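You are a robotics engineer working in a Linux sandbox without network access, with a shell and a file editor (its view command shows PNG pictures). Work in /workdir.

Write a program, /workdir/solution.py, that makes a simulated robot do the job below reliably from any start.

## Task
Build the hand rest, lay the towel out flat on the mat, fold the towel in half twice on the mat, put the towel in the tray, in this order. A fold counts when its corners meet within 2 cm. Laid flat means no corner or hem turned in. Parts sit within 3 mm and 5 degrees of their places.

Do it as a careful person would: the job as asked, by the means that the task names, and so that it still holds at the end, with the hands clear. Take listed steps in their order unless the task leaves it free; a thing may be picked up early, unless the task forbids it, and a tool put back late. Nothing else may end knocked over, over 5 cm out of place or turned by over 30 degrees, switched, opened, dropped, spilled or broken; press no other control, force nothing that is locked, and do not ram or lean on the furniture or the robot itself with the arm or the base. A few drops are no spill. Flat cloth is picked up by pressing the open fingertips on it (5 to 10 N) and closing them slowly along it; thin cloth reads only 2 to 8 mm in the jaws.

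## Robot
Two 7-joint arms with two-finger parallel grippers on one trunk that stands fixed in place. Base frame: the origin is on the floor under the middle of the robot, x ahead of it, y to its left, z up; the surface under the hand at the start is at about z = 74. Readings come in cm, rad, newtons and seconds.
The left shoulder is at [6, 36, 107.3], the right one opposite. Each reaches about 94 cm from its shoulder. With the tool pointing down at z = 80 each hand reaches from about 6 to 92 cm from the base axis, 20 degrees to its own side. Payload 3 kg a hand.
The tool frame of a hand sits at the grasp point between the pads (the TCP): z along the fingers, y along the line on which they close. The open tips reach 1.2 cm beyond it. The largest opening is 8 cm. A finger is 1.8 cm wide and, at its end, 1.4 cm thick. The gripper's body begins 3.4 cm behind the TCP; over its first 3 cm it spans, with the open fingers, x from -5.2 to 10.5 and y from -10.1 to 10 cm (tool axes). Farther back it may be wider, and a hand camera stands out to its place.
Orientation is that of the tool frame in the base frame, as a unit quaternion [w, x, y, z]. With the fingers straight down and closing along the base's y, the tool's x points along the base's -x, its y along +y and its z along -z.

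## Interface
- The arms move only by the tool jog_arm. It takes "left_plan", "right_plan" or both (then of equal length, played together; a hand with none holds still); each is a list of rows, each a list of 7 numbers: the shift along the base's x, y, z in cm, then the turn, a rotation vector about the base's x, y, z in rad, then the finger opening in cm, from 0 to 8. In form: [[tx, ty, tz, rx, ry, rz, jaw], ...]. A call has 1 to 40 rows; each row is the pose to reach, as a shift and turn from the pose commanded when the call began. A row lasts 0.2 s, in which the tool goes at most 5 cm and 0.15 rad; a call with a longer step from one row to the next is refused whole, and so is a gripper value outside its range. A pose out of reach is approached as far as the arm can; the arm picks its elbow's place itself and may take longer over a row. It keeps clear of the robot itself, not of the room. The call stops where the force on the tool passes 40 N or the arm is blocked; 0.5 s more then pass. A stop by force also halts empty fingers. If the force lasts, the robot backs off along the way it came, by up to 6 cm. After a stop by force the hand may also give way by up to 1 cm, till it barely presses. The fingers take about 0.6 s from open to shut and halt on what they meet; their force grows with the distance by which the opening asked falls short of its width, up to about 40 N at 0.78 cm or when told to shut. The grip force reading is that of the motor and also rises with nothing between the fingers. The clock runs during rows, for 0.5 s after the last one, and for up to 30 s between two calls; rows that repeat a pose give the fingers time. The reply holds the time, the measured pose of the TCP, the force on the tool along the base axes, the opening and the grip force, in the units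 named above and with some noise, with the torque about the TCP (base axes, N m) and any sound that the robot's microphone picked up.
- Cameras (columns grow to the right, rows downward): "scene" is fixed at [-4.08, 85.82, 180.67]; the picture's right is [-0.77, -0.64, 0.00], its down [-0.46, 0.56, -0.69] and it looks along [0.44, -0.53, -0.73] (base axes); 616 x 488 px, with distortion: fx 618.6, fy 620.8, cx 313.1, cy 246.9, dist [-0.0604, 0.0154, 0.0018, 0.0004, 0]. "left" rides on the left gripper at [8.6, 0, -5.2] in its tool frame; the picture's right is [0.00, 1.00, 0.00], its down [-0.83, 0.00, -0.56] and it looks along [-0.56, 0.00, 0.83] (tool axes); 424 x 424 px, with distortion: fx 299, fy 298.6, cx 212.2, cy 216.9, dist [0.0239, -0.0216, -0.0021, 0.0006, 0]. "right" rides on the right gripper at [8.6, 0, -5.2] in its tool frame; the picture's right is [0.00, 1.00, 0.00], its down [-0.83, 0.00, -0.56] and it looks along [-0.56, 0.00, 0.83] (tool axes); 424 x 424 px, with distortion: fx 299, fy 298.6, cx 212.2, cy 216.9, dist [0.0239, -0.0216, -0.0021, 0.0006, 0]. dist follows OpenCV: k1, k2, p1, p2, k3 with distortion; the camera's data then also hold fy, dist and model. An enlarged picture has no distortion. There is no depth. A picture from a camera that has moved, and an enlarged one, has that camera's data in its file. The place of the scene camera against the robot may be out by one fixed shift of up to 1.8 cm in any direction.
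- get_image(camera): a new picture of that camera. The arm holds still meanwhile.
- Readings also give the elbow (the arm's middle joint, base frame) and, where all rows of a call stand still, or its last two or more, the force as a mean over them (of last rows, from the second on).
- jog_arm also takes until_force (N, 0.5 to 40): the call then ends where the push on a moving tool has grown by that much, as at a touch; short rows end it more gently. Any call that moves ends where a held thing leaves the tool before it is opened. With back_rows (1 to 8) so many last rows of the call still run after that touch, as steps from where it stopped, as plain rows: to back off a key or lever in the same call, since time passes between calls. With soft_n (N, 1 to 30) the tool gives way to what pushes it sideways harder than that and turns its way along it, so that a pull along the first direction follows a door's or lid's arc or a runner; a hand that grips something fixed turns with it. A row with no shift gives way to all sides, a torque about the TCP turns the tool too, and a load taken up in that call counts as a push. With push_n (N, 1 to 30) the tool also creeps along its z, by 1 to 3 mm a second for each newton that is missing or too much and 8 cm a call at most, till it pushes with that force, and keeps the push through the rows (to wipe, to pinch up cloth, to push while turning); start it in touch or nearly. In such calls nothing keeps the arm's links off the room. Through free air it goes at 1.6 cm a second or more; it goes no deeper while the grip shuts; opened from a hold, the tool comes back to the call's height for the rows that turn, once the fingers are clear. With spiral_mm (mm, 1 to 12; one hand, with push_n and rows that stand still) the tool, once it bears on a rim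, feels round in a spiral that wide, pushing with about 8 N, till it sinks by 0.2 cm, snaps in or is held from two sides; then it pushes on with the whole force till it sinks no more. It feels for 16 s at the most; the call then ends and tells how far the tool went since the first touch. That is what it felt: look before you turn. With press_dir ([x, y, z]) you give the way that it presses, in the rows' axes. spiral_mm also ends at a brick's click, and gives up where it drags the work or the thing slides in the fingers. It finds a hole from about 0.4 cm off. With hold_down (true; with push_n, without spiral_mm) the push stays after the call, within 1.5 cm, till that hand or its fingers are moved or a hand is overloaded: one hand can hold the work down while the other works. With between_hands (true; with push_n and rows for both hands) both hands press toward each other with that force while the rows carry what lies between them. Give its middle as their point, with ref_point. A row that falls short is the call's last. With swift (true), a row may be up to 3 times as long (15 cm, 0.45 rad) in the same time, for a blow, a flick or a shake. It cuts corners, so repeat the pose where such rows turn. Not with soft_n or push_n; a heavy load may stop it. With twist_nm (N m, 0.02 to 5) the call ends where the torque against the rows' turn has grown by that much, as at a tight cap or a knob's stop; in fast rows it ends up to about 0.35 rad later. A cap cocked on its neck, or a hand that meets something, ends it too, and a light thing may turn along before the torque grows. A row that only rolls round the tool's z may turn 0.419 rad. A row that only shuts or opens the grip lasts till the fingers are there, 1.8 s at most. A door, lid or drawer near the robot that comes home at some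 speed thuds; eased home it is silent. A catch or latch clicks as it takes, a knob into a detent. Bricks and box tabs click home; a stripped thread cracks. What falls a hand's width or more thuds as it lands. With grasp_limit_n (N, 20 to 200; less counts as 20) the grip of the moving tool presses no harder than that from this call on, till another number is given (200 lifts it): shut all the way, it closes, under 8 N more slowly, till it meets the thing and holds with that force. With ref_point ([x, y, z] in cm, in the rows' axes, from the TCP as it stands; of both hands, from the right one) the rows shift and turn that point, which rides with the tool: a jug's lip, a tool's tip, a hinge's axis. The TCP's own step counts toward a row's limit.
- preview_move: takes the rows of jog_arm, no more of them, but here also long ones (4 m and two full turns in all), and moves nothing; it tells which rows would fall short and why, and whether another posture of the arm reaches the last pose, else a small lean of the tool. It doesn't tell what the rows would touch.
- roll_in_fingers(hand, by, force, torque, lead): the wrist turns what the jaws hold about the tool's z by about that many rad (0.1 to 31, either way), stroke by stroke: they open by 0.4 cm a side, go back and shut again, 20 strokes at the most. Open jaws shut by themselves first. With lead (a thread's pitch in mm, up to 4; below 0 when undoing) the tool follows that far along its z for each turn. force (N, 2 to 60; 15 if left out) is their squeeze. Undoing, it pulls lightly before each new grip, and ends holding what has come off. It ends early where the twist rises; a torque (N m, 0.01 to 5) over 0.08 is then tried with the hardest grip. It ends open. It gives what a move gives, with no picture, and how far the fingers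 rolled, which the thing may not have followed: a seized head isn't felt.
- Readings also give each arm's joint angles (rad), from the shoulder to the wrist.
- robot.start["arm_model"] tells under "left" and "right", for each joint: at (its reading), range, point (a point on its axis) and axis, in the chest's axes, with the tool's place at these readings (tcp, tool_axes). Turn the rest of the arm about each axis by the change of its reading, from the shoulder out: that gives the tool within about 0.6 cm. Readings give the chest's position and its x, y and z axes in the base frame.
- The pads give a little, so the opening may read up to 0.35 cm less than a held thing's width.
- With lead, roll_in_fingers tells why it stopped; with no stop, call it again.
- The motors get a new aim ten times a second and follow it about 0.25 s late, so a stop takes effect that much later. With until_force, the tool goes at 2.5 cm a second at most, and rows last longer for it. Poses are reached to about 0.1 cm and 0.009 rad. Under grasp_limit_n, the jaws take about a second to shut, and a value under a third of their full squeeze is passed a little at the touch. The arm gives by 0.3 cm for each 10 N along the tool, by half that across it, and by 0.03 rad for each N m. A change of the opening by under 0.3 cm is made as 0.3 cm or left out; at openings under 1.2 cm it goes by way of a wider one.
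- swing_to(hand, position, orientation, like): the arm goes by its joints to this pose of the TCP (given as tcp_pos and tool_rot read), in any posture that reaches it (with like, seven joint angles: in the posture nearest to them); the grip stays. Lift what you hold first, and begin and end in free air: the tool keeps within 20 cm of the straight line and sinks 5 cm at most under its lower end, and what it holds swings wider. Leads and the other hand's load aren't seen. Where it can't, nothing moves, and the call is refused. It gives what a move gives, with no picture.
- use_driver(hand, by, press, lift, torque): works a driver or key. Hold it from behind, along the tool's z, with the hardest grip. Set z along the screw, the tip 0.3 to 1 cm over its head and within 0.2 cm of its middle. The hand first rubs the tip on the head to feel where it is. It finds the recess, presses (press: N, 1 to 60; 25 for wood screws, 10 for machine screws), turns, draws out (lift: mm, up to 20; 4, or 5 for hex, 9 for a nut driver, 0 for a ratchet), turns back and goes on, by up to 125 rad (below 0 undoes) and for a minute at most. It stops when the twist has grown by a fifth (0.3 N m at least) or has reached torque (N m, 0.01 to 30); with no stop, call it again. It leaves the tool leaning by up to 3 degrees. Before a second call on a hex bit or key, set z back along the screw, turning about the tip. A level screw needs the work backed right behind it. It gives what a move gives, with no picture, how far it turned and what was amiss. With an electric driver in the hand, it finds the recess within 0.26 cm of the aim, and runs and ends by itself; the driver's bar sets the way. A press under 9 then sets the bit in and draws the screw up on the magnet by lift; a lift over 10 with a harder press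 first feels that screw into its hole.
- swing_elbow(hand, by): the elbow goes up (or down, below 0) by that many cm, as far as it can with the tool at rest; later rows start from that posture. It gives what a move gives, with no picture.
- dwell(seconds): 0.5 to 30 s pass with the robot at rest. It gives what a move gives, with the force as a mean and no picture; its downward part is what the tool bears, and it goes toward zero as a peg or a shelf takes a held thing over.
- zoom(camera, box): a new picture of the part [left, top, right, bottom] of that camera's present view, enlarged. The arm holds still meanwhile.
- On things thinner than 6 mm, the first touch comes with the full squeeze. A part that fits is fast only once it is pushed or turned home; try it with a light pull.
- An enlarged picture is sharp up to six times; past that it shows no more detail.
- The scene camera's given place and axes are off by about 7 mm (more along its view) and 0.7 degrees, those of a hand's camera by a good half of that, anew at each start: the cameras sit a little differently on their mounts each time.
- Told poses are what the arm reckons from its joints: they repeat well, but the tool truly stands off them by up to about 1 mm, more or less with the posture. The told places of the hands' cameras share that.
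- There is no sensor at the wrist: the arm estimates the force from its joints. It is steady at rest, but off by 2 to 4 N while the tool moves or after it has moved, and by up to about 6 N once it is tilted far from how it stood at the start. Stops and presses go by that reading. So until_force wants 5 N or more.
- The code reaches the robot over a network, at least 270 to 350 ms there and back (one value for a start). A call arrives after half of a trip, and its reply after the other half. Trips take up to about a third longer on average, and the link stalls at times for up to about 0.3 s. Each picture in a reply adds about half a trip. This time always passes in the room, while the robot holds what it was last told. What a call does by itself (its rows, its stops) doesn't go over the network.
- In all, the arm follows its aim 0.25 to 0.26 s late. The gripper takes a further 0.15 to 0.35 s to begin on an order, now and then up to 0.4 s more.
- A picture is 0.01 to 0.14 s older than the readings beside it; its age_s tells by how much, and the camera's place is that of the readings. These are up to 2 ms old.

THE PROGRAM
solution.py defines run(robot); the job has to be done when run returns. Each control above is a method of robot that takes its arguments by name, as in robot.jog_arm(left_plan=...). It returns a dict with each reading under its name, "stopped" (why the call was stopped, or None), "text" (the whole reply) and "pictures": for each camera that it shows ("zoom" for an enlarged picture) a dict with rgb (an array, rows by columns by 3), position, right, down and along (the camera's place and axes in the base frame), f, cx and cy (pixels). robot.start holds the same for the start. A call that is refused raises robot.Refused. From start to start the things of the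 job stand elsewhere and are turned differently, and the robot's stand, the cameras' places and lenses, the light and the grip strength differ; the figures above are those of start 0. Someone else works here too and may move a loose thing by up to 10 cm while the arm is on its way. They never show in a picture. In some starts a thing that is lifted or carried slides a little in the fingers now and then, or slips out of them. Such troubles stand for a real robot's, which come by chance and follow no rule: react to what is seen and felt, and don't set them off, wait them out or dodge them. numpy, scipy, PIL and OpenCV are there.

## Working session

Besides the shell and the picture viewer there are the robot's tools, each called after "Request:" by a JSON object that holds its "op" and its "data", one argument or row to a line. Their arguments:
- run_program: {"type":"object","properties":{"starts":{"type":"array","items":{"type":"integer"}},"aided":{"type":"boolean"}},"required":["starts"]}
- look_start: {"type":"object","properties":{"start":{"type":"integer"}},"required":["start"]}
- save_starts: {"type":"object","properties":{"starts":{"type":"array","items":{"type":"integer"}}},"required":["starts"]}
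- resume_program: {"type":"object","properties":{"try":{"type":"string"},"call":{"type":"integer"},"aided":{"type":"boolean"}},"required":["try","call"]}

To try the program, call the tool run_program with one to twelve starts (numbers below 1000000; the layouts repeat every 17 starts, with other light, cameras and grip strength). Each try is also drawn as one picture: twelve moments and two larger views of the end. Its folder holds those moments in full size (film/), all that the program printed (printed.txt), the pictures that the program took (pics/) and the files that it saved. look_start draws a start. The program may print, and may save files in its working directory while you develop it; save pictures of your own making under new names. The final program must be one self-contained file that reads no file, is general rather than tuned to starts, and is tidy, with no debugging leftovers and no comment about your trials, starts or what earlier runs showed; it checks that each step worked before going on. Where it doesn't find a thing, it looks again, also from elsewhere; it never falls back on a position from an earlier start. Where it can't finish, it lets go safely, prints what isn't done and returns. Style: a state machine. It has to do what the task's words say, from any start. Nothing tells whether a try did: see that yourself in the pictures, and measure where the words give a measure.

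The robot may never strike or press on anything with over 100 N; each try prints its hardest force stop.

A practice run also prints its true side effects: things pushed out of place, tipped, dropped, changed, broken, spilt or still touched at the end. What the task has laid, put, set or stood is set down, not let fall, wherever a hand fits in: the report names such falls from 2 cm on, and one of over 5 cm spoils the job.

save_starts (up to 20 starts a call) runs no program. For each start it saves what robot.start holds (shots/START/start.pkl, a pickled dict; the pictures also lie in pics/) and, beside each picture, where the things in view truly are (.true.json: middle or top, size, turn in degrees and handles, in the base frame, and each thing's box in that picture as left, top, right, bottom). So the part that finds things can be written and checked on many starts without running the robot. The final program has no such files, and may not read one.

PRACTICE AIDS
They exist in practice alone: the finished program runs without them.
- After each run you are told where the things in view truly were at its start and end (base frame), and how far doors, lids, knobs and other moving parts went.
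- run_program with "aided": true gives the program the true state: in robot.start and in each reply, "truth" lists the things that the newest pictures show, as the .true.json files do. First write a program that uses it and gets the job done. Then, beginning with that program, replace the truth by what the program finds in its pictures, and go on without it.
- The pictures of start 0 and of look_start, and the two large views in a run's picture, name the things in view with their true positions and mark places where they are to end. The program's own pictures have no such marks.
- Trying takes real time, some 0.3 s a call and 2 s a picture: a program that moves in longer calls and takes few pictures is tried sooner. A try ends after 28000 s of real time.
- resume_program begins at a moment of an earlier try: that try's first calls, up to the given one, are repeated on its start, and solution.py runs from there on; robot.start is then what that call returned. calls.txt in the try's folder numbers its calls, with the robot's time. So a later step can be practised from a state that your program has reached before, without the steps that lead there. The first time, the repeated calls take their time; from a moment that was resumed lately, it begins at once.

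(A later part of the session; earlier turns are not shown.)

```bash
cd /workdir; cat src/d_rest.py
```

```text
# ---------------------------------------------------------------- the workplace

class Bench:
    """What the two jobs share: the robot, the mat that it goes by, and the idle arm's place."""

    def __init__(self, robot):
        self.rig = Rig(robot)
        self.mat = None
        self.mat_measured = False

    def on_mat(self, x, y, z=MAT_TOP):
        """The point that lies so far ahead and to the left of the mat's middle."""
        return at_height(place(vec(x, y, 0), self.mat), z)

    def resting(self, pose):
        """The pose as it is, or set exactly on the table or the mat if it is about that low and level."""
        if pose[2] > TABLE + 0.7 or abs(pose[4]) > 0.06:
            return pose
        on_mat = np.abs(place(pose[:3], invert(self.mat))[:2]).max() < MAT.width / 2
        return vec(pose[:2], MAT_TOP if on_mat else TABLE, pose[3], 0)

    def parked(self, hand):
        side = SIDE[hand]
        return vec(33, side * max(52, side * self.mat[1] + 50), 110), tool_rot(), 8.0

    def park(self, hand):
        """Gets an arm out of the other one's way."""
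        if dist(self.rig.pos(hand), self.parked(hand)[0]) > 3:
            self.rig.rise(hand, 98)
            self.rig.go(hand, *self.parked(hand))
        if self.rig.drift(hand) > 0.45:
            self.rig.unwind(hand)

    def make_way(self, hand):
        """Readies one arm to work alone."""
        self.park(OTHER[hand])
        if self.rig.drift(hand) > 0.8:
            self.park(hand)

    def spot_mat(self):
        """Where the mat lies, roughly, by its colour in all three cameras."""
        grid = Grid((20, -50), (90, 50), 1.0)
        views = [self.rig.look(hand) for hand in HANDS]
        views.append(View(self.rig.call("get_image", camera="scene")["pictures"]["scene"]))
        seen = np.fmax.reduce([view.sample(at_height(grid.xy, MAT_TOP), "salmon") for view in views]) > 0.5
        seen = ndimage.binary_opening(seen, iterations=2)
        spots = grid.xy[seen] if seen.sum() > 100 else [self.rig.pos(hand)[:2] for hand in HANDS]
        self.mat = vec(np.median(spots, 0), TABLE, 0)

    def calibrate(self, hand):
        """Measures the mat, and with it how the hand's camera really sits and tints."""
        rig, side = self.rig, SIDE[hand]
        self.make_way(hand)
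        rig.mount[hand], rig.cast[hand] = np.zeros(6), USUAL_CAST
        views = [rig.look_at(hand, self.on_mat(-2, 3 * side), 44)]
        guesses = search(views, MAT, Grid(self.mat[:2] - 40, self.mat[:2] + 40, 1.0))
        if not guesses:
            raise Setback("the mat is not to be seen")
        self.mat = vec(guesses[0][:3], wrap(guesses[0][3], math.pi / 2))
        rig.cast[hand] += np.median(views[0].chroma[views[0].mask("salmon") > 0], 0) - COLOURS["salmon"]
        views[0].sort(rig.cast[hand])
        for x, y, far, yaw, tilt in ((0, 0, 42, 0.9, 0.3), (-12, 10, 22, 0.6, 0.6), (-12, -8, 22, -1.4, 0.6),
                                     (0, 0, 42, -1.9, 0.3)):
            views.append(rig.look_at(hand, self.on_mat(x, y * side), far, yaw * side, tilt))
        rig.mount[hand], self.mat, miss = calibrate(views, self.mat)
        if miss > 0.1:
            raise Setback("the pictures of the mat disagree")
        self.mat_measured = True


# ---------------------------------------------------------------- the hand rest

# The heights over a part's bottom at which it can be held, the best first.
GRASP_HEIGHTS = {LEG: (4.0,), FALLEN_LEG: (1.5, 2.0), CRADLE: (2.0, 3.0), CUSHION: (2.4, 3.2)}
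CRUISE = TABLE + 17
SURVEY = ((0, 4, 0.0, 0.3), (-6, 30, 1.1, 0.55), (16, 32, 0.3, 0.45), (14, 30, -1.5, 0.55), (-7, 30, -1.5, 0.55))


def sits_at(kind, pose, seat):
    """Whether both ends of a part are down in its place."""
    ends = box((-kind.length / 2, kind.length / 2), (0,), (0,))
    seat = vec(seat[:3], pose[3] + wrap(seat[3] - pose[3], math.pi))
    off = place(ends, pose) - place(ends, seat)
    return np.abs(off[:, :2]).max() < 0.45 and np.abs(off[:, 2]).max() < 0.5


class Builder:
    """The states that put the hand rest together, with the left hand."""

    hand = "left"

    def __init__(self, bench):
        self.bench, self.rig = bench, bench.rig
        self.foot = None
        self.parts = []
        self.capped = False
        self.framed = False
        self.held = None
        self.pitch = 0.0
        self.setbacks = 0

    # ---- what is where

    def obstacles(self, but=None):
        return np.vstack([top_points(kind, pose) for kind, pose in self.parts if pose is not but])

    def begin(self):
        self.bench.spot_mat()
        self.bench.calibrate(self.hand)
        return self.survey

    def survey(self):
        """Finds every part anew, and so sees what the last step did and which comes next."""
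        rig, bench = self.rig, self.bench
        bench.make_way(self.hand)
        rig.rise(self.hand, CRUISE + 5)
        shift = (self.setbacks + 1) % 3 - 1
        views = [rig.look_at(self.hand, bench.on_mat(x + 3 * shift, y - 4 * shift), 38, yaw - 0.2 * shift, tilt)
                 for x, y, yaw, tilt in SURVEY]
        grid = Grid(bench.mat[:2] + (-20, -22), bench.mat[:2] + (34, 46), 0.4)

        def found(kind, *seats, hints=()):
            pose = find(views, kind, grid, [TABLE] + [TABLE + seat[2] for seat in seats], hints)
            if pose is None:
                raise Setback(f"the {kind.name} is not to be seen")
            self.note("found", kind, pose, "")
            return bench.resting(pose)

        cushion = found(CUSHION, CUSHION_SEAT)
        self.framed = self.framed or self.capped and find(views, FRAME, grid, least=0.7) is not None
        cradle = None if self.framed else found(CRADLE, CRADLE_SEAT)
        top = cushion if self.framed else cradle
        raised = top[2] > TABLE + 5
        foot = found(FRAME if self.framed or raised else FOOT, hints=[vec(top[:2], TABLE, top[3])] * int(raised))
        self.foot = vec(foot[:2], TABLE, wrap(foot[3] + math.pi / 2, math.pi) - math.pi / 2)
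        self.framed = self.framed or sits_at(CRADLE, cradle, compose(self.foot, CRADLE_SEAT))
        self.parts = [(FRAME if self.framed or raised else FOOT, self.foot), (CUSHION, cushion)]
        if self.framed:
            if sits_at(CUSHION, cushion, compose(self.foot, CUSHION_SEAT)):
                return None
            return partial(self.set_cushion if self.staged(cushion) else self.stage, CUSHION, cushion)
        self.parts.append((CRADLE, cradle))
        legs = [] if raised else find_legs(views, grid)[:2]
        fallen = None if raised or len(legs) == 2 else find_fallen_leg(views, grid, legs)
        self.parts += [(LEG, leg) for leg in legs] + [(FALLEN_LEG, fallen)] * (fallen is not None)
        for k, p in self.parts[3:]: self.note("found", k, p, "")
        return self.choose(cushion, cradle, legs, fallen)

    def staged(self, pose):
        return pose[1] < self.bench.mat[1] + 7 and pose[2] < TABLE + 0.8 and abs(pose[4]) < 0.05

    def choose(self, cushion, cradle, legs, fallen):
        """The long parts go onto the mat first: beside the foot, the hand could not get at them later."""
        waiting = [(kind, pose) for kind, pose in ((CUSHION, cushion), (CRADLE, cradle)) if not self.staged(pose)]
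        if waiting and fallen is None:
            return partial(self.stage, *max(waiting, key=lambda part: part[1][2] - 0.2 * part[1][1]))
        seats = [compose(self.foot, seat) for seat in LEG_SEATS]
        loose = [leg for leg in legs if all(dist(leg[:3], seat[:3]) > 0.7 for seat in seats)]
        free = [k for k in (0, 1) if all(dist(leg[:3], seats[k][:3]) > 0.7 for leg in legs)]
        if not free:
            return partial(self.set_cradle, CRADLE, cradle)
        if fallen is not None and (not loose or fallen[2] > TABLE + 0.6 or waiting):
            return partial(self.raise_leg, FALLEN_LEG, fallen)
        if not loose:
            raise Setback("a leg is not to be seen")
        leg = min(loose, key=lambda pose: dist(pose[:2], self.foot[:2]))
        peg = max(free, key=lambda k: min((dist(seats[k][:2], p[:2]) for p in loose if p is not leg), default=0))
        return partial(self.set_leg, leg, LEG_SEATS[peg])

    def measure(self, kind, pose):
        """Looks at a thing from close by; a setback if it is no longer there."""
        rig, hand = self.rig, self.hand
        rig.rise(hand, CRUISE)
        middle = pose[:3] + UP * min(kind.height, 3.0)
        around = place(box((-kind.length / 2 - 2, kind.length / 2 + 2), (-kind.width / 2 - 2, kind.width / 2 + 2),
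                           (0, kind.height + 1)), pose)
        if kind is LEG:
            views, free = [rig.look_at(hand, middle, 22, yaw, 0.7, around) for yaw in (0.5, -1.0)], range(3)
        elif kind is FALLEN_LEG:
            views, free = [rig.look_at(hand, middle, 22, yaw, 0.5, around) for yaw in (0.8, -0.5, -1.8)], range(5)
        else:
            yaw = -2.0 if self.staged(vec(pose, 0)) else 0.0
            views, free = [rig.look_at(hand, middle, 26, yaw, 0.0, around)], (0, 1, 3)
        guesses = [pose] + [compose(pose, vec(-0.8, 0, 0, math.pi))] * (kind is FALLEN_LEG)
        found, support = max((fit(views, kind, guess, free) for guess in guesses), key=lambda f: f[1])
        self.note("measure", kind, found, support)
        if support < (0.35 if kind is FALLEN_LEG else 0.55):
            raise Setback(f"the {kind.name} is not where it was")
        return self.bench.resting(found)

    # ---- handling

    def grasp_for(self, kind, pose, obstacles):
        """The hand's pose and opening for a part: as central, deep and wide as the things around it allow."""
        if kind is LEG:
            yaws = np.arange(-1.5, 0.8, 0.25)
            outward = bearing(pose[:3] - SHOULDER[self.hand])
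            ways = [(0.0, yaw) for yaw in yaws if not self.pitch or abs(yaw - outward) < 0.55]
        else:
            shifts = (-0.4, -1.6, 0.8) if kind is FALLEN_LEG else (0, -1.5, 1.5, -3, 3, -5, 5)
            ways = [(shift, wrap(pose[3] + 0.85, math.pi) - 0.85) for shift in shifts]

        options = []
        for (shift, yaw), height, left, right in product(ways, GRASP_HEIGHTS[kind], (0.9, 0.3), (0.9, 0.3)):
            grasp = vec(place(vec(shift, 0, height), pose) + vec(across(heading(yaw)), 0) * (left - right) / 2, yaw)
            opening = kind.width + left + right
            room = min(hand_clearance(grasp, opening, obstacles), 0.6)
            options.append((0.25 * abs(shift) + 0.3 * abs(yaw) + height - left - right - 5 * room, grasp, opening))
        return min(options, key=lambda option: option[0])[1:]

    def shut_on(self, kind):
        opening = self.rig.jaw[self.hand]
        self.rig.grip(self.hand, 0.0)
        self.note("grip", kind, np.zeros(3), self.rig.width(self.hand))
        if not kind.width - 0.7 < self.rig.width(self.hand) < kind.width + 0.3:
            self.rig.grip(self.hand, opening)
            raise Setback(f"the {kind.name} is not between the fingers")

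    def take(self, kind, seen):
        """Picks a loose part up; a leg close to the shoulder with the wrist leaning away from it."""
        rig, hand = self.rig, self.hand
        pose = self.measure(kind, seen)
        self.pitch = -0.45 if kind is LEG and dist(pose[:2], SHOULDER[hand][:2]) < 32 else 0.0
        grasp, opening = self.grasp_for(kind, pose, self.obstacles(seen))
        rig.go(hand, vec(grasp[:2], max(CRUISE - 3, grasp[2] + 7)), tool_rot(grasp[3], self.pitch), opening)
        rig.settle(hand, grasp[:3] + 4.5 * UP, tool_rot(grasp[3], self.pitch))
        again, support = fit([rig.look(hand)], kind, pose)
        self.note("again", kind, again, support)
        if support < 0.25 or abs(place(again[:3], invert(grasp))[1]) > (opening - kind.width) / 2:
            raise Setback(f"the {kind.name} has been moved")
        if rig.follow({hand: [(grasp[:3],)]}, 0.5, until_force=8):
            if kind is not FALLEN_LEG or rig.pos(hand)[2] > grasp[2] + 1.2:
                raise Setback(f"the fingers met something on the way to the {kind.name}")
            rig.go(hand, rig.pos(hand) + 0.3 * UP)
        self.shut_on(kind)
        grip = compose(invert(rig.pose(hand)), pose)
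        facing = math.pi * round(grip[3] / math.pi) if kind is FALLEN_LEG else 0.0
        self.held = kind, vec(0 if kind is LEG else grip[0], 0, grip[2], facing)
        self.parts = [part for part in self.parts if part[1] is not seen]

    def carry(self, target, above):
        """Takes the held part to so far above a pose, low but clear of all on the way; returns the hand's goal."""
        rig, hand = self.rig, self.hand
        kind, grip = self.held
        start, goal, obstacles = rig.pose(hand), compose(target, invert(grip)), self.obstacles()
        goal[3] = split_rot(hand, tool_rot(goal[3]))[0]
        count = 2 + int(max(dist(start[:2], goal[:2]), 12 * abs(goal[3] - start[3])) / 1.5)
        way = np.linspace(start, goal, count)
        # A part may sag in the fingers, and the ends of a long one the most.
        gap = 0.6 + 0.035 * kind.length
        for pose in way:
            local = np.abs(place(obstacles, invert(compose(pose, grip))))
            near = (local[:, 0] < kind.length / 2 + 1.0) & (local[:, 1] < kind.width / 2 + 1.0)
            pose[2] = obstacles[near, 2].max(initial=MAT_TOP) + gap - grip[2]
            while hand_clearance(pose, kind.width, obstacles) < 0.5:
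                pose[2] += 0.5
        way[0, 2], way[-1, 2] = max(way[0, 2], start[2] + 0.4), goal[2] + above
        levels = np.maximum(way[1:, 2], way[:-1, 2])
        poses = groupby((x, y, z, yaw) for k, z in enumerate(levels) for x, y, _, yaw in way[k:k + 2])
        rig.travel(2.0, **{hand: [(vec(pose[:3]), tool_rot(pose[3], self.pitch)) for pose, _ in poses]})
        if rig.width(hand) < kind.width - 0.8:
            raise Setback(f"the {kind.name} has slipped out")
        return goal

    def release(self):
        self.rig.grip(self.hand, self.held[0].width + 1.4)
        self.held = None
        self.rig.go(self.hand, self.rig.pos(self.hand) + UP * 6, step=2.0)

    def free_spot(self, spots, length, width):
        """Of the given poses, the first around which so much room is free, or else the roomiest."""
        obstacles = self.obstacles()

        def room(spot):
            return min((np.abs(place(obstacles, invert(spot))[:, :2]) - (length / 2, width / 2)).max(1).min(), 4.0)

        return max(spots, key=room)

    def put_aside(self):
        """Sets the held part down where there is room."""
        kind, on_mat = self.held[0], self.bench.on_mat
        if kind in (LEG, FALLEN_LEG):
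            spots = [vec(on_mat(x, y), 0) for x in (-7, -2, -11) for y in (26, 20, 32, 14)]
            spot = self.free_spot(spots, 20, 16)
        else:
            spots = [vec(on_mat(x, y), -math.pi / 2) for y in (-2, -6, 2) for x in (4, -7, 9, -12)]
            spot = self.free_spot(spots, kind.length, kind.width)
        goal = self.carry(spot, 0.8)
        self.rig.lower(self.hand, goal[2] - 1.5)
        self.release()

    def seat(self, kind, target, depth):
        """Lowers the held part into its place, feeling for it if it stands on a rim."""
        rig, hand = self.rig, self.hand
        goal = self.carry(target, depth + 1.0)
        rig.settle(hand, goal[:3] + (depth + 0.8) * UP, tool_rot(goal[3], self.pitch))
        touched = rig.lower(hand, goal[2] - 0.8, 7.0)
        self.note("touch", None, rig.pose(hand) - goal, touched)
        if touched and rig.pos(hand)[2] > goal[2] + depth * 0.45:
            rig.jog({hand: [np.zeros(7)] * 3}, push_n=10, spiral_mm=4, press_dir=[0, 0, -1])
            self.note("spiral", None, rig.pose(hand) - goal, rig.read["stopped"])
        if not touched or abs(rig.pos(hand)[2] - goal[2]) > depth * 0.5:
            raise Setback(f"the {kind.name} does not go into its place")

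    # ---- the steps

    def stage(self, kind, pose):
        self.take(kind, pose)
        self.put_aside()
        return self.survey

    def set_leg(self, leg, seat):
        foot = self.measure(FOOT, self.foot)
        self.take(LEG, leg)
        self.seat(LEG, vec(compose(foot, seat)[:3], 0), 1.4)
        self.release()
        return self.survey

    def set_cradle(self, kind, pose):
        """Puts the cradle on the pins, and slides the frame away from the mat, where the hands need room."""
        rig, hand = self.rig, self.hand
        foot = self.measure(FOOT, self.foot)[:4]
        self.take(kind, pose)
        self.seat(kind, compose(foot, CRADLE_SEAT), 1.2)
        self.capped = True
        aside = vec(self.bench.on_mat(9, 38, TABLE + 0.1), -2.9)
        way = [compose(pose, compose(invert(foot), rig.pose(hand))) for pose in np.linspace(foot, aside, 21)[1:]]
        rig.travel(1.0, **{hand: [(pose[:3], tool_rot(pose[3])) for pose in way]})
        self.release()
        return self.survey

    def set_cushion(self, kind, pose):
        foot = self.measure(FRAME, self.foot)
        self.take(kind, pose)
        self.seat(kind, compose(foot, CUSHION_SEAT), 0.8)
        self.release()
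        return self.survey

    def raise_leg(self, kind, seen):
        """Stands a fallen leg up. It first has to lie in the open, with its pin away from the robot."""
        rig, hand = self.rig, self.hand
        room = np.abs(place(self.obstacles(seen), invert(seen[:4]))[:, :2] - (2, 0)) - (10, 11)
        if abs(wrap(seen[3])) > 0.5 or seen[2] > TABLE + 0.6 or room.max(1).min() < 0:
            return self.stage(kind, seen)
        pose = self.measure(kind, seen)
        if abs(wrap(pose[3])) > 0.6:
            return self.stage(kind, seen)
        lean, up = 0.87, 3.3
        lying, upright = tool_rot(pose[3], -lean), tool_rot(pose[3], math.pi / 2 - lean)
        grasp = place(vec(up - 2.9, 0, 1.6), pose[:4])
        rig.travel(3.0, **{hand: [(grasp + 10 * UP, lying, 4.8), (grasp + 2 * UP,)]})
        if rig.follow({hand: [(grasp,)]}, 0.4, until_force=8):
            rig.go(hand, rig.pos(hand) + 0.3 * UP)
        self.shut_on(kind)
        rig.travel(2.0, **{hand: [(grasp + 3.5 * UP,), (grasp + 4.5 * UP, upright)]})
        rig.lower(hand, pose[2] + up - 0.8)
        rig.travel(**{hand: [(None, None, 3.0), (None, None, 3.4), (None, None, 5.5), (None,), (None,)]})
        rig.go(hand, rig.pos(hand) - 8 * upright[:, 2], step=2.0)
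        self.bench.park(hand)
        rig.unwind(hand)
        return self.survey

    def recover(self):
        """Sets down what the hand holds and clears the view for a new survey."""
        rig, hand = self.rig, self.hand
        self.setbacks += 1
        if self.held and rig.width(hand) > self.held[0].width - 0.8:
            rig.go(hand, rig.pos(hand) + UP * 2, step=1.0)
            self.put_aside()
        self.held = None
        self.bench.park(hand)
        rig.unwind(hand)
        return self.survey if self.bench.mat_measured else self.begin

    def note(self, *a):
        pass
```

```bash
cd /workdir; cat src/e_towel.py
```

```text
# ---------------------------------------------------------------- the towel

@dataclass(frozen=True)
class Pinch:
    """A way to pinch cloth up: the outer finger sweeps the edge towards the inner one, which stays put."""
    opening: float
    outside: float
    dip: float
    force: float
    bulk: float
    least: float


ONE_LAYER = Pinch(opening=3.4, outside=0.3, dip=0.4, force=7, bulk=0.6, least=0.12)
FURTHER_IN = Pinch(opening=4.0, outside=-1.2, dip=0.0, force=8, bulk=0.6, least=0.12)
TOP_LAYER = Pinch(opening=3.4, outside=-1.8, dip=0.0, force=6, bulk=0.6, least=0.12)
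PEEL = Pinch(opening=3.4, outside=-3.0, dip=0.0, force=6, bulk=0.6, least=0.12)
TWO_LAYERS = Pinch(opening=4.5, outside=0.4, dip=0.9, force=7, bulk=1.6, least=0.52)
PACKET = Pinch(opening=4.3, outside=0.5, dip=1.6, force=6, bulk=2.5, least=0.6)
BUNCH = Pinch(opening=5.0, outside=2.5, dip=0.0, force=7, bulk=5.0, least=0.12)
# A fold's arc: the share of the way, the height as a share of the way's length, and the hand's lean.
ARC = ((0.04, 0.075, 0), (0.2, 0.265, 0), (0.4, 0.42, 0.1), (0.55, 0.435, 0.2), (0.8, 0.245, 0.4),
       (0.95, 0.075, 0.5), (1, 0, 0.5))
# The second fold takes the inner layer round a shorter bend than the outer one, so the first fold leaves its left
# corner this far ahead and inward of the one below, and its right corner as far the other way.
STAGGER = np.array([0.4, -0.6])
# How far apart the corners may be seen to lie, with room for what is hidden, and how high four flat layers may pile.
MEET = 1.6
PILE = 3.5


def wrist_margin(hand, xy, yaw):
    """How much further the wrist could turn either way, with the upright tool at that place and yaw."""
    return 2.6 - abs(wrap(yaw - bearing(xy[:2] - SHOULDER[hand][:2]) + 0.8 * SIDE[hand]))


def pinch_clearance(xy, yaw, pinch, obstacles):
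    """How far the hand stays from the points while it pinches. What lies between the fingers would be taken along."""
    pose = vec(xy[:2], MAT_TOP + 1.4, yaw)
    return min(hand_clearance(pose, share * pinch.opening, obstacles) for share in (0, 0.5, 1))


def triangulate(corners):
    """The tip of a corner seen from two places, with its height."""
    def tips(z):
        return np.array([c.view.on_plane(c.view.project(at_height(c.tip, MAT_TOP + LAYER)), z) for c in corners])

    heights = np.arange(MAT_TOP + LAYER, TABLE + 6, 0.1)
    return tips(min(heights, key=lambda z: dist(*tips(z)) ** 2 + 0.02 * (z - heights[0]) ** 2))[-1]


class Folder:
    """The states that spread the towel, fold it and put it in the tray."""

    def __init__(self, bench):
        self.bench, self.rig = bench, bench.rig
        self.tray = None
        self.towel = None
        self.holding = {}
        self.lowest = {}
        self.reached = self.begin
        self.retries = 0
        self.misses = 0
        self.lifts = 0
        self.pairs = 0
        self.points = 0

    # ---- what is where

    def leaflet(self):
        """Points of the nearest place at which the leaflet behind the mat may stand."""
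        points = place(box((20,), np.arange(-24, 30), np.arange(0, 27)), self.bench.mat)
        points[:, 0] += 0.55 * (points[:, 2] - TABLE)
        return points

    def rim(self):
        edge = np.linspace(-TRAY.length / 2, TRAY.length / 2, 21)
        ends, top = edge[[0, -1]], (TRAY.height,)
        return place(np.vstack([box(edge, ends, top), box(ends, edge, top)]), self.tray)

    def look_down(self, hand, xy, height=41):
        """A picture from over a place, or from as near to that as the arm comes."""
        self.rig.rise(hand, CRUISE + 5)
        eye = vec(min(xy[0], self.bench.mat[0] + 6), xy[1], TABLE + height)
        self.rig.go(hand, *camera_pose(eye, 0.0, 0.1 + math.atan2(xy[0] - eye[0], height)), 8.0)
        return self.rig.look(hand)

    def find_tray(self):
        self.bench.make_way("right")
        grid = Grid(self.bench.mat[:2] + (-30, -60), self.bench.mat[:2] + (30, 10), 0.5)
        views = []
        for x, y in ((-7, -31), (-3, -22), (-10, -38)):
            views.append(self.look_down("right", self.bench.on_mat(x, y), 36))
            pose = find(views, TRAY, grid, hints=[self.tray] * (self.tray is not None))
            if pose is not None:
                pose = fit(views, TRAY, vec(pose[:2], TABLE, pose[3]))[0]
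                self.tray = vec(pose[:3], wrap(pose[3], math.pi / 2))
                self.note("found", TRAY, self.tray, "")
                return
        raise Setback("the tray is not to be seen")

    def overview(self, hand):
        """The towel's outline, looked for where it last was and then all over the table."""
        self.bench.make_way(hand)
        spots = [self.towel] + [self.bench.on_mat(x, y) for x, y in ((0, 0), (12, -30), (0, 22), (-8, -28))]
        for spot in spots:
            try:
                outline = Outline(self.look_down(hand, spot), spot, 40)
            except Setback:
                continue
            if dist(outline.middle, spot[:2]) > 7 or outline.hidden.any():
                outline = Outline(self.look_down(hand, outline.middle, 43), outline.middle, 40)
            if outline.hidden.any():
                self.bench.park(hand)
                outline = Outline(self.look_down(hand, outline.middle, 45), outline.middle, 40)
            self.towel = outline.middle
            self.note("outline", outline, None, "")
            return outline
        raise Setback("the towel is not to be seen")

    # ---- handling

    def aim(self, hand, edge, inward, pinch, swings=(0.0,)):
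        """The cost, closing direction and yaw of the best way for a hand to pinch an edge; None if there is none."""
        options, obstacles = [], np.vstack([self.leaflet(), self.rim()])
        for swing, face in product(swings, (1, -1)):
            along = heading(bearing(inward) + swing)
            yaw = bearing(along) + face * SIDE[hand] * math.pi / 2
            pos = vec(edge[:2] + along * (pinch.opening / 2 - pinch.outside), MAT_TOP + 1.4)
            margin = wrist_margin(hand, pos, yaw)
            if margin > 0.05 and STRETCH[0] - 0.5 < stretch(hand, pos, tool_rot(yaw)) < STRETCH[1] - 0.5:
                if pinch_clearance(pos, yaw, pinch, obstacles) > 0.4:
                    options.append((abs(swing) + 0.9 * (face < 0) + max(0.0, 0.3 - margin), along, yaw))
        return min(options, key=lambda option: option[0], default=None)

    def aim_at(self, hand, corner, pinch=ONE_LAYER):
        return self.aim(hand, corner.tip, corner.inward, pinch, (0.0, -0.35, 0.35, -0.7, 0.7))

    def pinch(self, hand, edge, inward, yaw, pinch):
        """Presses the open fingertips on the cloth and closes them slowly along it; returns whether it is held."""
        rig, inward3 = self.rig, vec(inward, 0)
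        inner = vec(edge[:2], MAT_TOP + pinch.dip) + inward3 * (pinch.opening - pinch.outside)

        def pose(opening):
            opening = max(opening, pinch.bulk)
            roll = leaning(-inward, min(0.3, math.asin(pinch.dip / (opening + 1.4))))
            return inner + roll @ (UP * TIP - inward3 * opening / 2), roll @ tool_rot(yaw)

        pos, rot = pose(pinch.opening)
        if pinch_clearance(pos, yaw, pinch, self.rim()) < 0:
            return False
        raised = max(edge[2] - MAT_TOP, 0.4)
        rig.rise(hand, pos[2] + raised + 8)
        rig.travel(3.0, **{hand: [(pos + UP * (raised + 8), rot, pinch.opening), (pos + UP * (raised + 3),)]})
        if dist(rig.pos(hand)[:2], pos[:2]) > 0.5:
            raise Setback(f"the {hand} arm falls short")
        if not rig.follow({hand: [(pos - 2 * UP, rot)]}, 0.4, until_force=6):
            raise Setback("the fingers found nothing to press on")
        for _ in range(5):
            opening = min(rig.width(hand), pinch.opening)
            pos, rot = pose(opening)
            steps = [opening] * 3 + list(np.arange(opening - 0.35, 1.19, -0.35)) + [0.0] * 3
            rows = [vec(pose(step)[0] - pos, rotvec(pose(step)[1] @ rot.T), step) for step in steps]
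            if not rig.jog({hand: rows}, push_n=pinch.force, press_dir=[0, 0, -1]):
                break
        self.holding[hand] = bearing(inward) - yaw
        rig.grip(hand, 0.0)
        if rig.squeeze(hand) < 15 and rig.width(hand) > 0.12:
            rig.tighten(hand)
        rig.follow({hand: [(rig.pos(hand) + UP * 1.5 + inward3 * 0.2,)]}, 1.0)
        self.note("pinched", None, rig.pos(hand), (hand, rig.width(hand), rig.squeeze(hand)))
        if rig.width(hand) < pinch.least:
            self.let_go([hand])
        return hand in self.holding

    def pinch_corner(self, hand, corner, pinches=(ONE_LAYER, FURTHER_IN)):
        """Looks at a corner from close by and pinches it, in one way after another till it is held."""
        rig = self.rig
        _, inward, yaw = self.aim_at(hand, corner) or self.aim_at(hand, corner, pinches[0])
        for pinch in pinches:
            rig.rise(hand, CRUISE)
            rig.go(hand, vec(corner.tip + inward, CRUISE), tool_rot(yaw), pinch.opening)
            again = Outline(rig.look(hand), corner.tip, 9).tip_near(corner)
            if again is None:
                raise Setback("the corner is not where it was")
            tip = triangulate([corner, again]) if pinch is pinches[0] else vec(again.tip, MAT_TOP + LAYER)
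            self.note("corner", again, tip, hand)
            if self.pinch(hand, tip, inward, yaw, pinch):
                return
        raise Setback("the pinch did not take the corner")

    def pinch_edge(self, hand, edge, inward, yaw, pinch):
        if not self.pinch(hand, edge, inward, yaw, pinch):
            raise Setback("the pinch did not take the edge")

    def carry(self, step, **ways):
        """Moves hands that hold the towel."""
        stopped = self.rig.follow(ways, step)
        if stopped or any(self.rig.width(hand) < 0.08 for hand in self.holding):
            raise Setback(stopped or "the towel has slipped out")

    def let_go(self, hands=HANDS, opening=4.0, away=(0, 0)):
        """Opens the fingers slowly, so that the pinched edge springs back, and lifts them off."""
        rig, ways = self.rig, {}
        for hand in [hand for hand in hands if hand in self.holding]:
            pos = rig.pos(hand)
            jaws = np.linspace(max(1.2, rig.width(hand) + 0.4), opening, 4)
            ways[hand] = [(None, None, jaw) for jaw in (*jaws, opening)]
            ways[hand] += [(pos + vec(away, 2),), (pos + vec(away, 12),)]
            del self.holding[hand]
        if ways:
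            rig.travel(3.0, **ways)

    def facing(self, hand, xy, inward):
        """The yaw at which the pinched cloth leaves the hand in a direction, as it did when it lay."""
        yaw = bearing(inward) - self.holding[hand]
        return split_rot(hand, tool_rot(yaw if wrist_margin(hand, xy, yaw) > 0.25 else yaw + math.pi))[0]

    def arrive(self, state):
        """Notes the state from which to go on after a setback."""
        if state != self.reached:
            self.reached, self.retries = state, 0

    # ---- spreading

    def begin(self):
        """Readies the right hand's camera, which does most of the looking from here on."""
        self.bench.calibrate("right")
        self.find_tray()
        self.towel = self.bench.on_mat(16, -28)
        return self.look_over

    def look_over(self):
        """Sees how the towel lies, and chooses what brings it nearer to lying flat."""
        self.arrive(self.look_over)
        outline = self.overview("right")
        if lies_flat(outline) and self.well_placed(outline):
            self.lifts = self.pairs = 0
            return partial(self.fold_once, outline)
        pair = self.best_pair(outline)
        if pair:
            return partial(self.take_pair, *pair)
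        return partial(self.lift, outline, lambda corner: corner.doubt * (outline.span(corner.tip) < 36))

    def unfold(self):
        """Takes the top layer of a badly folded towel by its corner, to spread it anew."""
        self.arrive(self.look_over)
        outline = self.overview("right")
        return partial(self.lift, outline, lambda corner: dist(corner.tip, outline.quad()[3].tip), peel=True)

    def well_placed(self, outline):
        """Whether the towel lies wholly on the mat, and far enough from the leaflet for the hands."""
        tips = place(at_height([c.tip for c in outline.quad()], TABLE), invert(self.bench.mat))
        return np.all(np.abs(tips[:, :2]) < (MAT.length / 2, MAT.width / 2)) and tips[:, 0].max() < 15.3

    def best_pair(self, outline):
        """The left and right corner that most likely end one edge of the towel, if the hands can take them."""
        nearly_open = outline.area > 0.72 * TOWEL ** 2
        if self.pairs >= (4 if nearly_open else 1):
            return None
        corners = outline.quad() if nearly_open else [c for c in outline.corners if c.doubt < 1.3]
        options = []
        for left, right in product(corners, repeat=2):
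            gap = left.tip - right.tip
            if 24 < np.linalg.norm(gap) < 31 and abs(wrap(bearing(gap) - math.pi / 2)) < 1.1:
                aims = self.aim_at("left", left), self.aim_at("right", right)
                if None not in aims:
                    cost = min(left.doubt, 3) + min(right.doubt, 3) + 0.3 * (aims[0][0] + aims[1][0])
                    cost += 0.3 * min(outline.stray(left.tip, right.tip), 4) + 0.3 * abs(np.linalg.norm(gap) - TOWEL)
                    options.append((cost, left, right))
        cost, *pair = min(options, key=lambda option: option[0], default=(math.inf,))
        self.note("pair", None, None, (round(cost, 1), nearly_open))
        return pair if cost < (7.0 if nearly_open else 3.5) else None

    def lift(self, outline, doubt, peel=False):
        """Pinches the likeliest corner with the nearer hand, or else the middle of the heap."""
        self.lifts, self.pairs, options = self.lifts + 1, 0, []
        pinches = (PEEL, FURTHER_IN) if peel or self.lifts % 3 == 0 else (ONE_LAYER, FURTHER_IN)
        for hand, corner in product(HANDS, outline.corners):
            aim = self.aim_at(hand, corner, pinches[0])
            if aim and SIDE[hand] * (corner.tip[1] - self.bench.mat[1]) > -18:
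                cost = doubt(corner) + 0.2 * aim[0] + dist(corner.tip, SHOULDER[hand][:2]) / 100
                options.append((cost, hand, corner))
        options.sort(key=lambda option: option[0])
        self.misses += 1
        if options and self.misses % 3:
            _, hand, corner = options[0]
            self.bench.make_way(hand)
            self.pinch_corner(hand, corner, pinches)
        else:
            hand = min(HANDS, key=lambda h: dist(outline.middle, SHOULDER[h][:2]))
            spots = [p + (outline.middle - p) * share for p in outline.points[::15] for share in (0.3, 0.6, 1.0)]
            aims = [(spot, self.aim(hand, spot, vec(0, 1), BUNCH, (0.0, -0.8, 0.8, 1.6))) for spot in spots]
            spot, aim = max((a for a in aims if a[1]), key=lambda a: outline.depth(a[0]), default=(None, None))
            if aim is None:
                raise Setback("the towel is out of reach")
            self.bench.make_way(hand)
            self.pinch_edge(hand, vec(spot, TABLE + 7), *aim[1:], BUNCH)
        return partial(self.trail, hand)

    def trail(self, hand):
        """Lets the towel hang from one hand and draws it down across the mat, which lays its farthest corner bare."""
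        rig, side, on_mat = self.rig, SIDE[hand], self.bench.on_mat
        top, pos = TABLE + 44, rig.pos(hand)
        start, end = on_mat(9, -16 * side, top), on_mat(-8, 22 * side, TABLE + 6.5)
        lane = unit((end - start)[:2])
        rot = leaning(lane, 0.4) @ tool_rot(self.facing(hand, end, -lane))
        over = vec(min(pos[0], start[0]), pos[1], top)
        self.carry(3.0, **{hand: [(vec(pos[:2], max(pos[2], CRUISE + 4)),), (over, rot), (start,)]})
        self.towel = on_mat(0, 0)
        self.carry(2.0, **{hand: [(start,)] * 4 + [(start + vec(lane * 8, -5),), (end,)]})
        self.misses = 0
        return partial(self.regrasp, hand)

    def from_held(self, hand):
        """The outline of the towel while a hand holds it, and its corners that may be next to the held one."""
        free, held = OTHER[hand], self.rig.pos(hand)[:2]
        outline = Outline(self.look_down(free, self.bench.on_mat(0, -3 * SIDE[hand]), 43), self.towel, 40)
        self.note("outline", outline, held, np.linalg.norm(outline.points - held, axis=1).max())
        return outline, [c for c in outline.corners if 24.5 < dist(c.tip, held) < 30.5
                         and SIDE[hand] * (held - c.tip)[1] > 6 and self.aim_at(free, c)]

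    def regrasp(self, hand):
        """With a corner in hand, takes a second one; with any other point, changes to a corner."""
        free, held = OTHER[hand], self.rig.pos(hand)[:2]
        outline, neighbours = self.from_held(hand)
        tail = outline.farthest(np.linalg.norm(outline.points - held, axis=1))
        if dist(tail.tip, held) < 33 or not self.aim_at(free, tail):
            self.bench.park(free)
            self.carry(2.0, **{hand: [(vec(held, TABLE + 5), tool_rot(self.rig.yaw(hand)))]})
            self.let_go()
            return partial(self.lift, self.overview(free), lambda c: 0.4 * min(c.doubt, 3) - 0.3 * dist(c.tip, held))
        if neighbours and neighbours[0].doubt < 1.0:
            self.pinch_corner(free, neighbours[0])
            return partial(self.lay_out, neighbours[0].inward)
        self.pinch_corner(free, tail)
        return partial(self.lay_triangle, free)

    def lay_triangle(self, keeper):
        """Hangs the towel by two opposite corners and lays it down doubled, the other two corners at its point."""
        on_mat = self.bench.on_mat
        half = self.hang(on_mat(10, 2, TABLE + 27), 19.3, 0)
        path = ((10, 23), (5, 19), (-8, 5), (-11, 4))
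        self.carry(2.0, **{h: [(on_mat(x, 2 + SIDE[h] * half, TABLE + z),) for x, z in path] for h in HANDS})
        self.towel = on_mat(-3, 2)
        self.let_go([OTHER[keeper]])
        return partial(self.take_point, keeper)

    def take_point(self, hand):
        """Pinches the upper of the two corners at the triangle's point."""
        free, held, ahead = OTHER[hand], self.rig.pos(hand)[:2], heading(self.bench.mat[3])
        outline, neighbours = self.from_held(hand)
        point = max(neighbours, key=lambda c: c.tip @ ahead - 1.5 * c.doubt, default=None)
        if point is None or (point.tip - held) @ ahead < 10:
            point = outline.farthest(outline.points @ ahead)
        if not (22 < dist(point.tip, held) < 31 and (point.tip - held) @ ahead > 10 and self.aim_at(free, point)):
            self.bench.park(free)
            return partial(self.trail, hand)
        self.points += 1
        self.pinch_corner(free, point, (TOP_LAYER, ONE_LAYER) if self.points % 2 else (ONE_LAYER, TOP_LAYER))
        if self.rig.width(free) > 0.68:
            self.let_go([free])
            self.pinch_corner(free, point, [TOP_LAYER])
        return partial(self.lay_out, point.inward)

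    def take_pair(self, left, right):
        """Takes both ends of an edge."""
        self.pairs += 1
        self.bench.make_way("left")
        self.pinch_corner("left", left)
        self.pinch_corner("right", right)
        return partial(self.lay_out, left.inward + right.inward)

    def hang(self, middle, half, way):
        """Lifts the towel and draws it taut between the hands, to half each side of a point or as far as it gives."""
        rig = self.rig
        gap = (rig.pos("left") - rig.pos("right"))[:2]
        start = (rig.pos("left") + rig.pos("right"))[:2] / 2
        slack = min(np.linalg.norm(gap) / 2, half - 0.8)
        path = np.linspace(vec(start, CRUISE - 5), vec(0.7 * middle[:2] + 0.3 * start, middle[2] + 2), 9)
        angles = np.linspace(bearing(gap), math.pi / 2, 9)
        ways = {}
        for hand, side in SIDE.items():
            last = self.facing(hand, self.bench.on_mat(0, half * side), vec(-way, -side))
            yaws = np.linspace(rig.yaw(hand), last, 9)
            ways[hand] = [(at + side * slack * vec(heading(angle), 0), tool_rot(yaw))
                          for at, angle, yaw in zip(path, angles, yaws)] + [(middle + vec(0, side * slack, 0),)]
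        self.carry(3.0, **ways)
        taut = rig.follow({h: [(middle + vec(0, SIDE[h] * half, 0),)] for h in HANDS}, 0.3, until_force=6)
        half = dist(rig.pos("left"), rig.pos("right")) / 2 - (0.4 if taut else 0.0)
        self.note("hang", None, vec(way, slack, half, rig.width("left"), rig.width("right")), taut is not None)
        return half

    def lay_out(self, inward):
        """Hangs the towel by one edge and draws it onto the mat, the same face up as before."""
        rig, on_mat = self.rig, self.bench.on_mat
        way = np.sign(across((rig.pos("left") - rig.pos("right"))[:2]) @ inward)
        half = self.hang(on_mat(-1.2 - 17.5 * way, 0.8, TABLE + 32), 13.3, way)
        path = [(-1.2 + x * way, TABLE + z) for x, z in ((-17.5, 30), (-11, 26), (9, 5), (13.2, 3.5))]
        self.carry(2.0, **{h: [(on_mat(x, 0.8 + SIDE[h] * half, z),) for x, z in path] for h in HANDS})
        self.towel = on_mat(-1, 0)
        self.let_go()
        return self.look_over

    # ---- folding

    def fold_over(self, goals, along):
        """Takes the pinched edge in an arc to where it is to lie, and lets go."""
        ways = {}
        for hand, goal in goals.items():
            start, yaw = self.rig.pos(hand), self.rig.yaw(hand)
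            ways[hand] = [(start + (goal - start) * share + UP * height * dist(start, goal),
                           leaning(along, lean) @ tool_rot(yaw)) for share, height, lean in ARC]
        self.carry(2.0, **ways)
        self.let_go(HANDS, 3.5, 2 * along)

    def stack(self, outline, side, floor):
        """Looks straight down on the layers at the folded towel's near left or near right corner."""
        near_right, far_right, far_left, near_left = (corner.tip for corner in outline.quad())
        ahead = unit(far_right - near_right + across(far_right - far_left))
        axes, corner = np.array([ahead, -SIDE[side] * across(ahead)]), near_left if side == "left" else near_right
        middle = vec(corner + vec(6, 6) @ axes, floor + 1.5)
        self.rig.rise("right", CRUISE)
        self.rig.go("right", jaw=8.0)
        view = self.rig.look_at("right", vec(corner + vec(2, 2) @ axes, middle[2]), 30,
                                around=middle + box((-11, 11), (-11, 11), (0,)))
        return Stack(Outline(view, middle, 11, floor + 1.2), axes)

    def piled(self, stack, floor):
        """How high the corners are piled, seen from the side of the fold. A hem rolled up inside adds to it."""
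        foot = vec(stack.top + 0.8 * stack.axes[0], floor)
        view = self.rig.look_at("right", foot + 2 * UP, 26, bearing(-stack.axes[1]), 0.85)
        height = 0.1 * np.nansum(view.sample(foot + np.arange(0, 7, 0.1)[:, None] * UP, "purple"))
        self.note("piled", None, floor, height)
        return height

    def nudge(self, point, shift):
        """Draws the top layer along under the closed fingertips."""
        rig = self.rig
        rig.travel(3.0, right=[(vec(point, TABLE + 10), tool_rot(), 0.0), (vec(point, TABLE + 5),)])
        if not rig.lower("right", MAT_TOP):
            raise Setback("the fingers found nothing to press on")
        start = rig.pos("right") + 0.12 * UP
        end = start + vec(shift, 0)
        rig.travel(0.5, right=[(start,), (start,), (end,), (end,), (end + UP,)])

    def align(self, outline, side, offset):
        """Nudges the top corner to its place over the lowest one; returns the stack if its corners then meet."""
        for tries in range(3):
            stack = self.stack(outline, side, MAT_TOP)
            way = self.lowest[side] + offset @ stack.axes - stack.top
            self.note("stack", stack, way, (side, tries, stack.spread(self.lowest[side])))
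            if tries == 2 or not 0.5 < np.linalg.norm(way) < 4:
                break
            self.nudge(stack.top + vec(3, 3.5) @ stack.axes, way)
        return stack if stack.spread(self.lowest[side]) < MEET + 0.3 * np.linalg.norm(offset) else None

    def fold_once(self, outline):
        """Lays the far edge on the near one, with both hands."""
        near_right, far_right, far_left, near_left = (corner.tip for corner in outline.quad())
        hem = unit(far_left - far_right)
        along, goals = across(hem), {}
        self.bench.make_way("left")
        for hand, far, near in (("left", far_left, near_left), ("right", far_right, near_right)):
            inset = -SIDE[hand] * 2.4 * hem
            yaw = bearing(along) + SIDE[hand] * math.pi / 2
            self.pinch_edge(hand, vec(far + inset, MAT_TOP), along, yaw, ONE_LAYER)
            goals[hand] = vec(near + inset - 2.4 * along + 0.8 * STAGGER @ [-SIDE[hand] * along, -hem], MAT_TOP + 3.1)
            self.lowest[hand] = near - 0.2 * along
        self.fold_over(goals, along)
        self.towel = (3 * (near_left + near_right) + far_left + far_right) / 8
        return self.check_once

    def check_once(self):
        """Both pairs of corners have to meet."""
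        self.arrive(self.check_once)
        outline = self.overview("right")
        if has_sides(outline, 14.8, 30.1) and all(self.align(outline, side, SIDE[side] * STAGGER) for side in HANDS):
            return self.fold_twice
        return self.unfold

    def fold_twice(self):
        """Lays the right end on the left one, so that the fold faces the tray."""
        near_right, far_right, far_left, near_left = (corner.tip for corner in self.overview("right").quad())
        left, right = (near_left + far_left) / 2, (near_right + far_right) / 2
        along = unit(left - right)
        self.pinch_edge("right", vec(right, MAT_TOP + LAYER), along, bearing(along) - math.pi / 2, TWO_LAYERS)
        self.fold_over({"right": vec(left - 3.3 * along + 0.5 * across(along), MAT_TOP + 4.4)}, along)
        self.towel = (3 * left + right) / 4
        return self.check_twice

    def check_twice(self):
        """All four corners have to meet, with nothing rolled up between the layers."""
        self.arrive(self.check_twice)
        outline = self.overview("right")
        if not has_sides(outline, 15.2, 15.2):
            return self.check_once
        stack = self.align(outline, "left", vec(0.2, -0.15))
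        return self.stow if stack and self.piled(stack, MAT_TOP) < PILE else self.unfold

    def stow(self):
        """Takes the folded towel by its fold, which leaves the corners alone, and draws it over the tray's rim."""
        rig, hand = self.rig, "right"
        self.find_tray()
        near, far = (corner.tip for corner in self.overview(hand).quad()[:2])
        aim = self.aim(hand, (near + far) / 2, across(unit(far - near)), PACKET)
        if aim is None:
            raise Setback("the folded towel is out of reach")
        _, inward, yaw = aim
        self.pinch_edge(hand, vec((near + far) / 2, MAT_TOP + 4 * LAYER), inward, yaw, PACKET)
        self.arrive(self.check_stowed)
        swing = wrap(self.tray[3] - bearing(inward), math.pi / 2)
        back, floor = vec(heading(bearing(inward) + swing), 0), vec(self.tray[:2], TRAY_FLOOR)
        way = [(floor + x * back + z * UP, tool_rot(yaw + swing)) for x, z in ((13, 6), (-4.2, 6), (-5, 3.2))]
        self.carry(1.5, **{hand: [(vec(rig.pos(hand)[:2], TRAY_FLOOR + 6),)] + way})
        self.towel = self.tray[:2]
        self.let_go(HANDS, 4.5)
        return self.check_stowed

    def check_stowed(self):
        """The towel has to lie within the tray's rim, with its corners still together."""
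        self.find_tray()
        outline = self.overview("right")
        off = self.tray[:2] - outline.middle
        reach = np.abs(place(at_height(outline.points, TABLE), invert(self.tray))[:, :2]).max()
        self.note("tray", None, off, reach)
        if not has_sides(outline, 15.2, 15.2):
            return self.unfold
        if np.linalg.norm(off) > 7:
            return self.stow
        if reach > TRAY.width / 2:
            self.nudge(outline.middle, off)
            raise Setback("the towel lay on the tray's rim")
        stack = self.stack(outline, "left", TRAY_FLOOR)
        self.note("stack", stack, vec(0, 0), ("left", 0, stack.spread()))
        return None if stack.spread() < MEET and self.piled(stack, TRAY_FLOOR) < PILE else self.unfold

    def recover(self):
        """Lays down what the hands hold, clears the view and goes back to the last check."""
        rig = self.rig
        self.retries += 1
        held = [hand for hand in self.holding if rig.width(hand) > 0.08]
        if held and rig.pos(held[0])[2] > TABLE + 8:
            middle = np.mean([rig.pos(hand) for hand in self.holding], 0)
            shift = self.bench.on_mat(-4, 0, TABLE + 8) - middle
            rig.follow({hand: [(rig.pos(hand) + shift, tool_rot(rig.yaw(hand)))] for hand in self.holding}, 2.0)
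            self.towel = self.bench.on_mat(0, 0)
        self.let_go()
        for hand in HANDS:
            self.bench.park(hand)
        return self.unfold if self.retries > 3 and self.steps_done() else self.reached

    def steps_done(self):
        """How many of the towel's steps have passed their checks."""
        return {self.check_once: 1, self.check_twice: 2, self.check_stowed: 3}.get(self.reached, 0)

    def note(self, *a):
        pass
```

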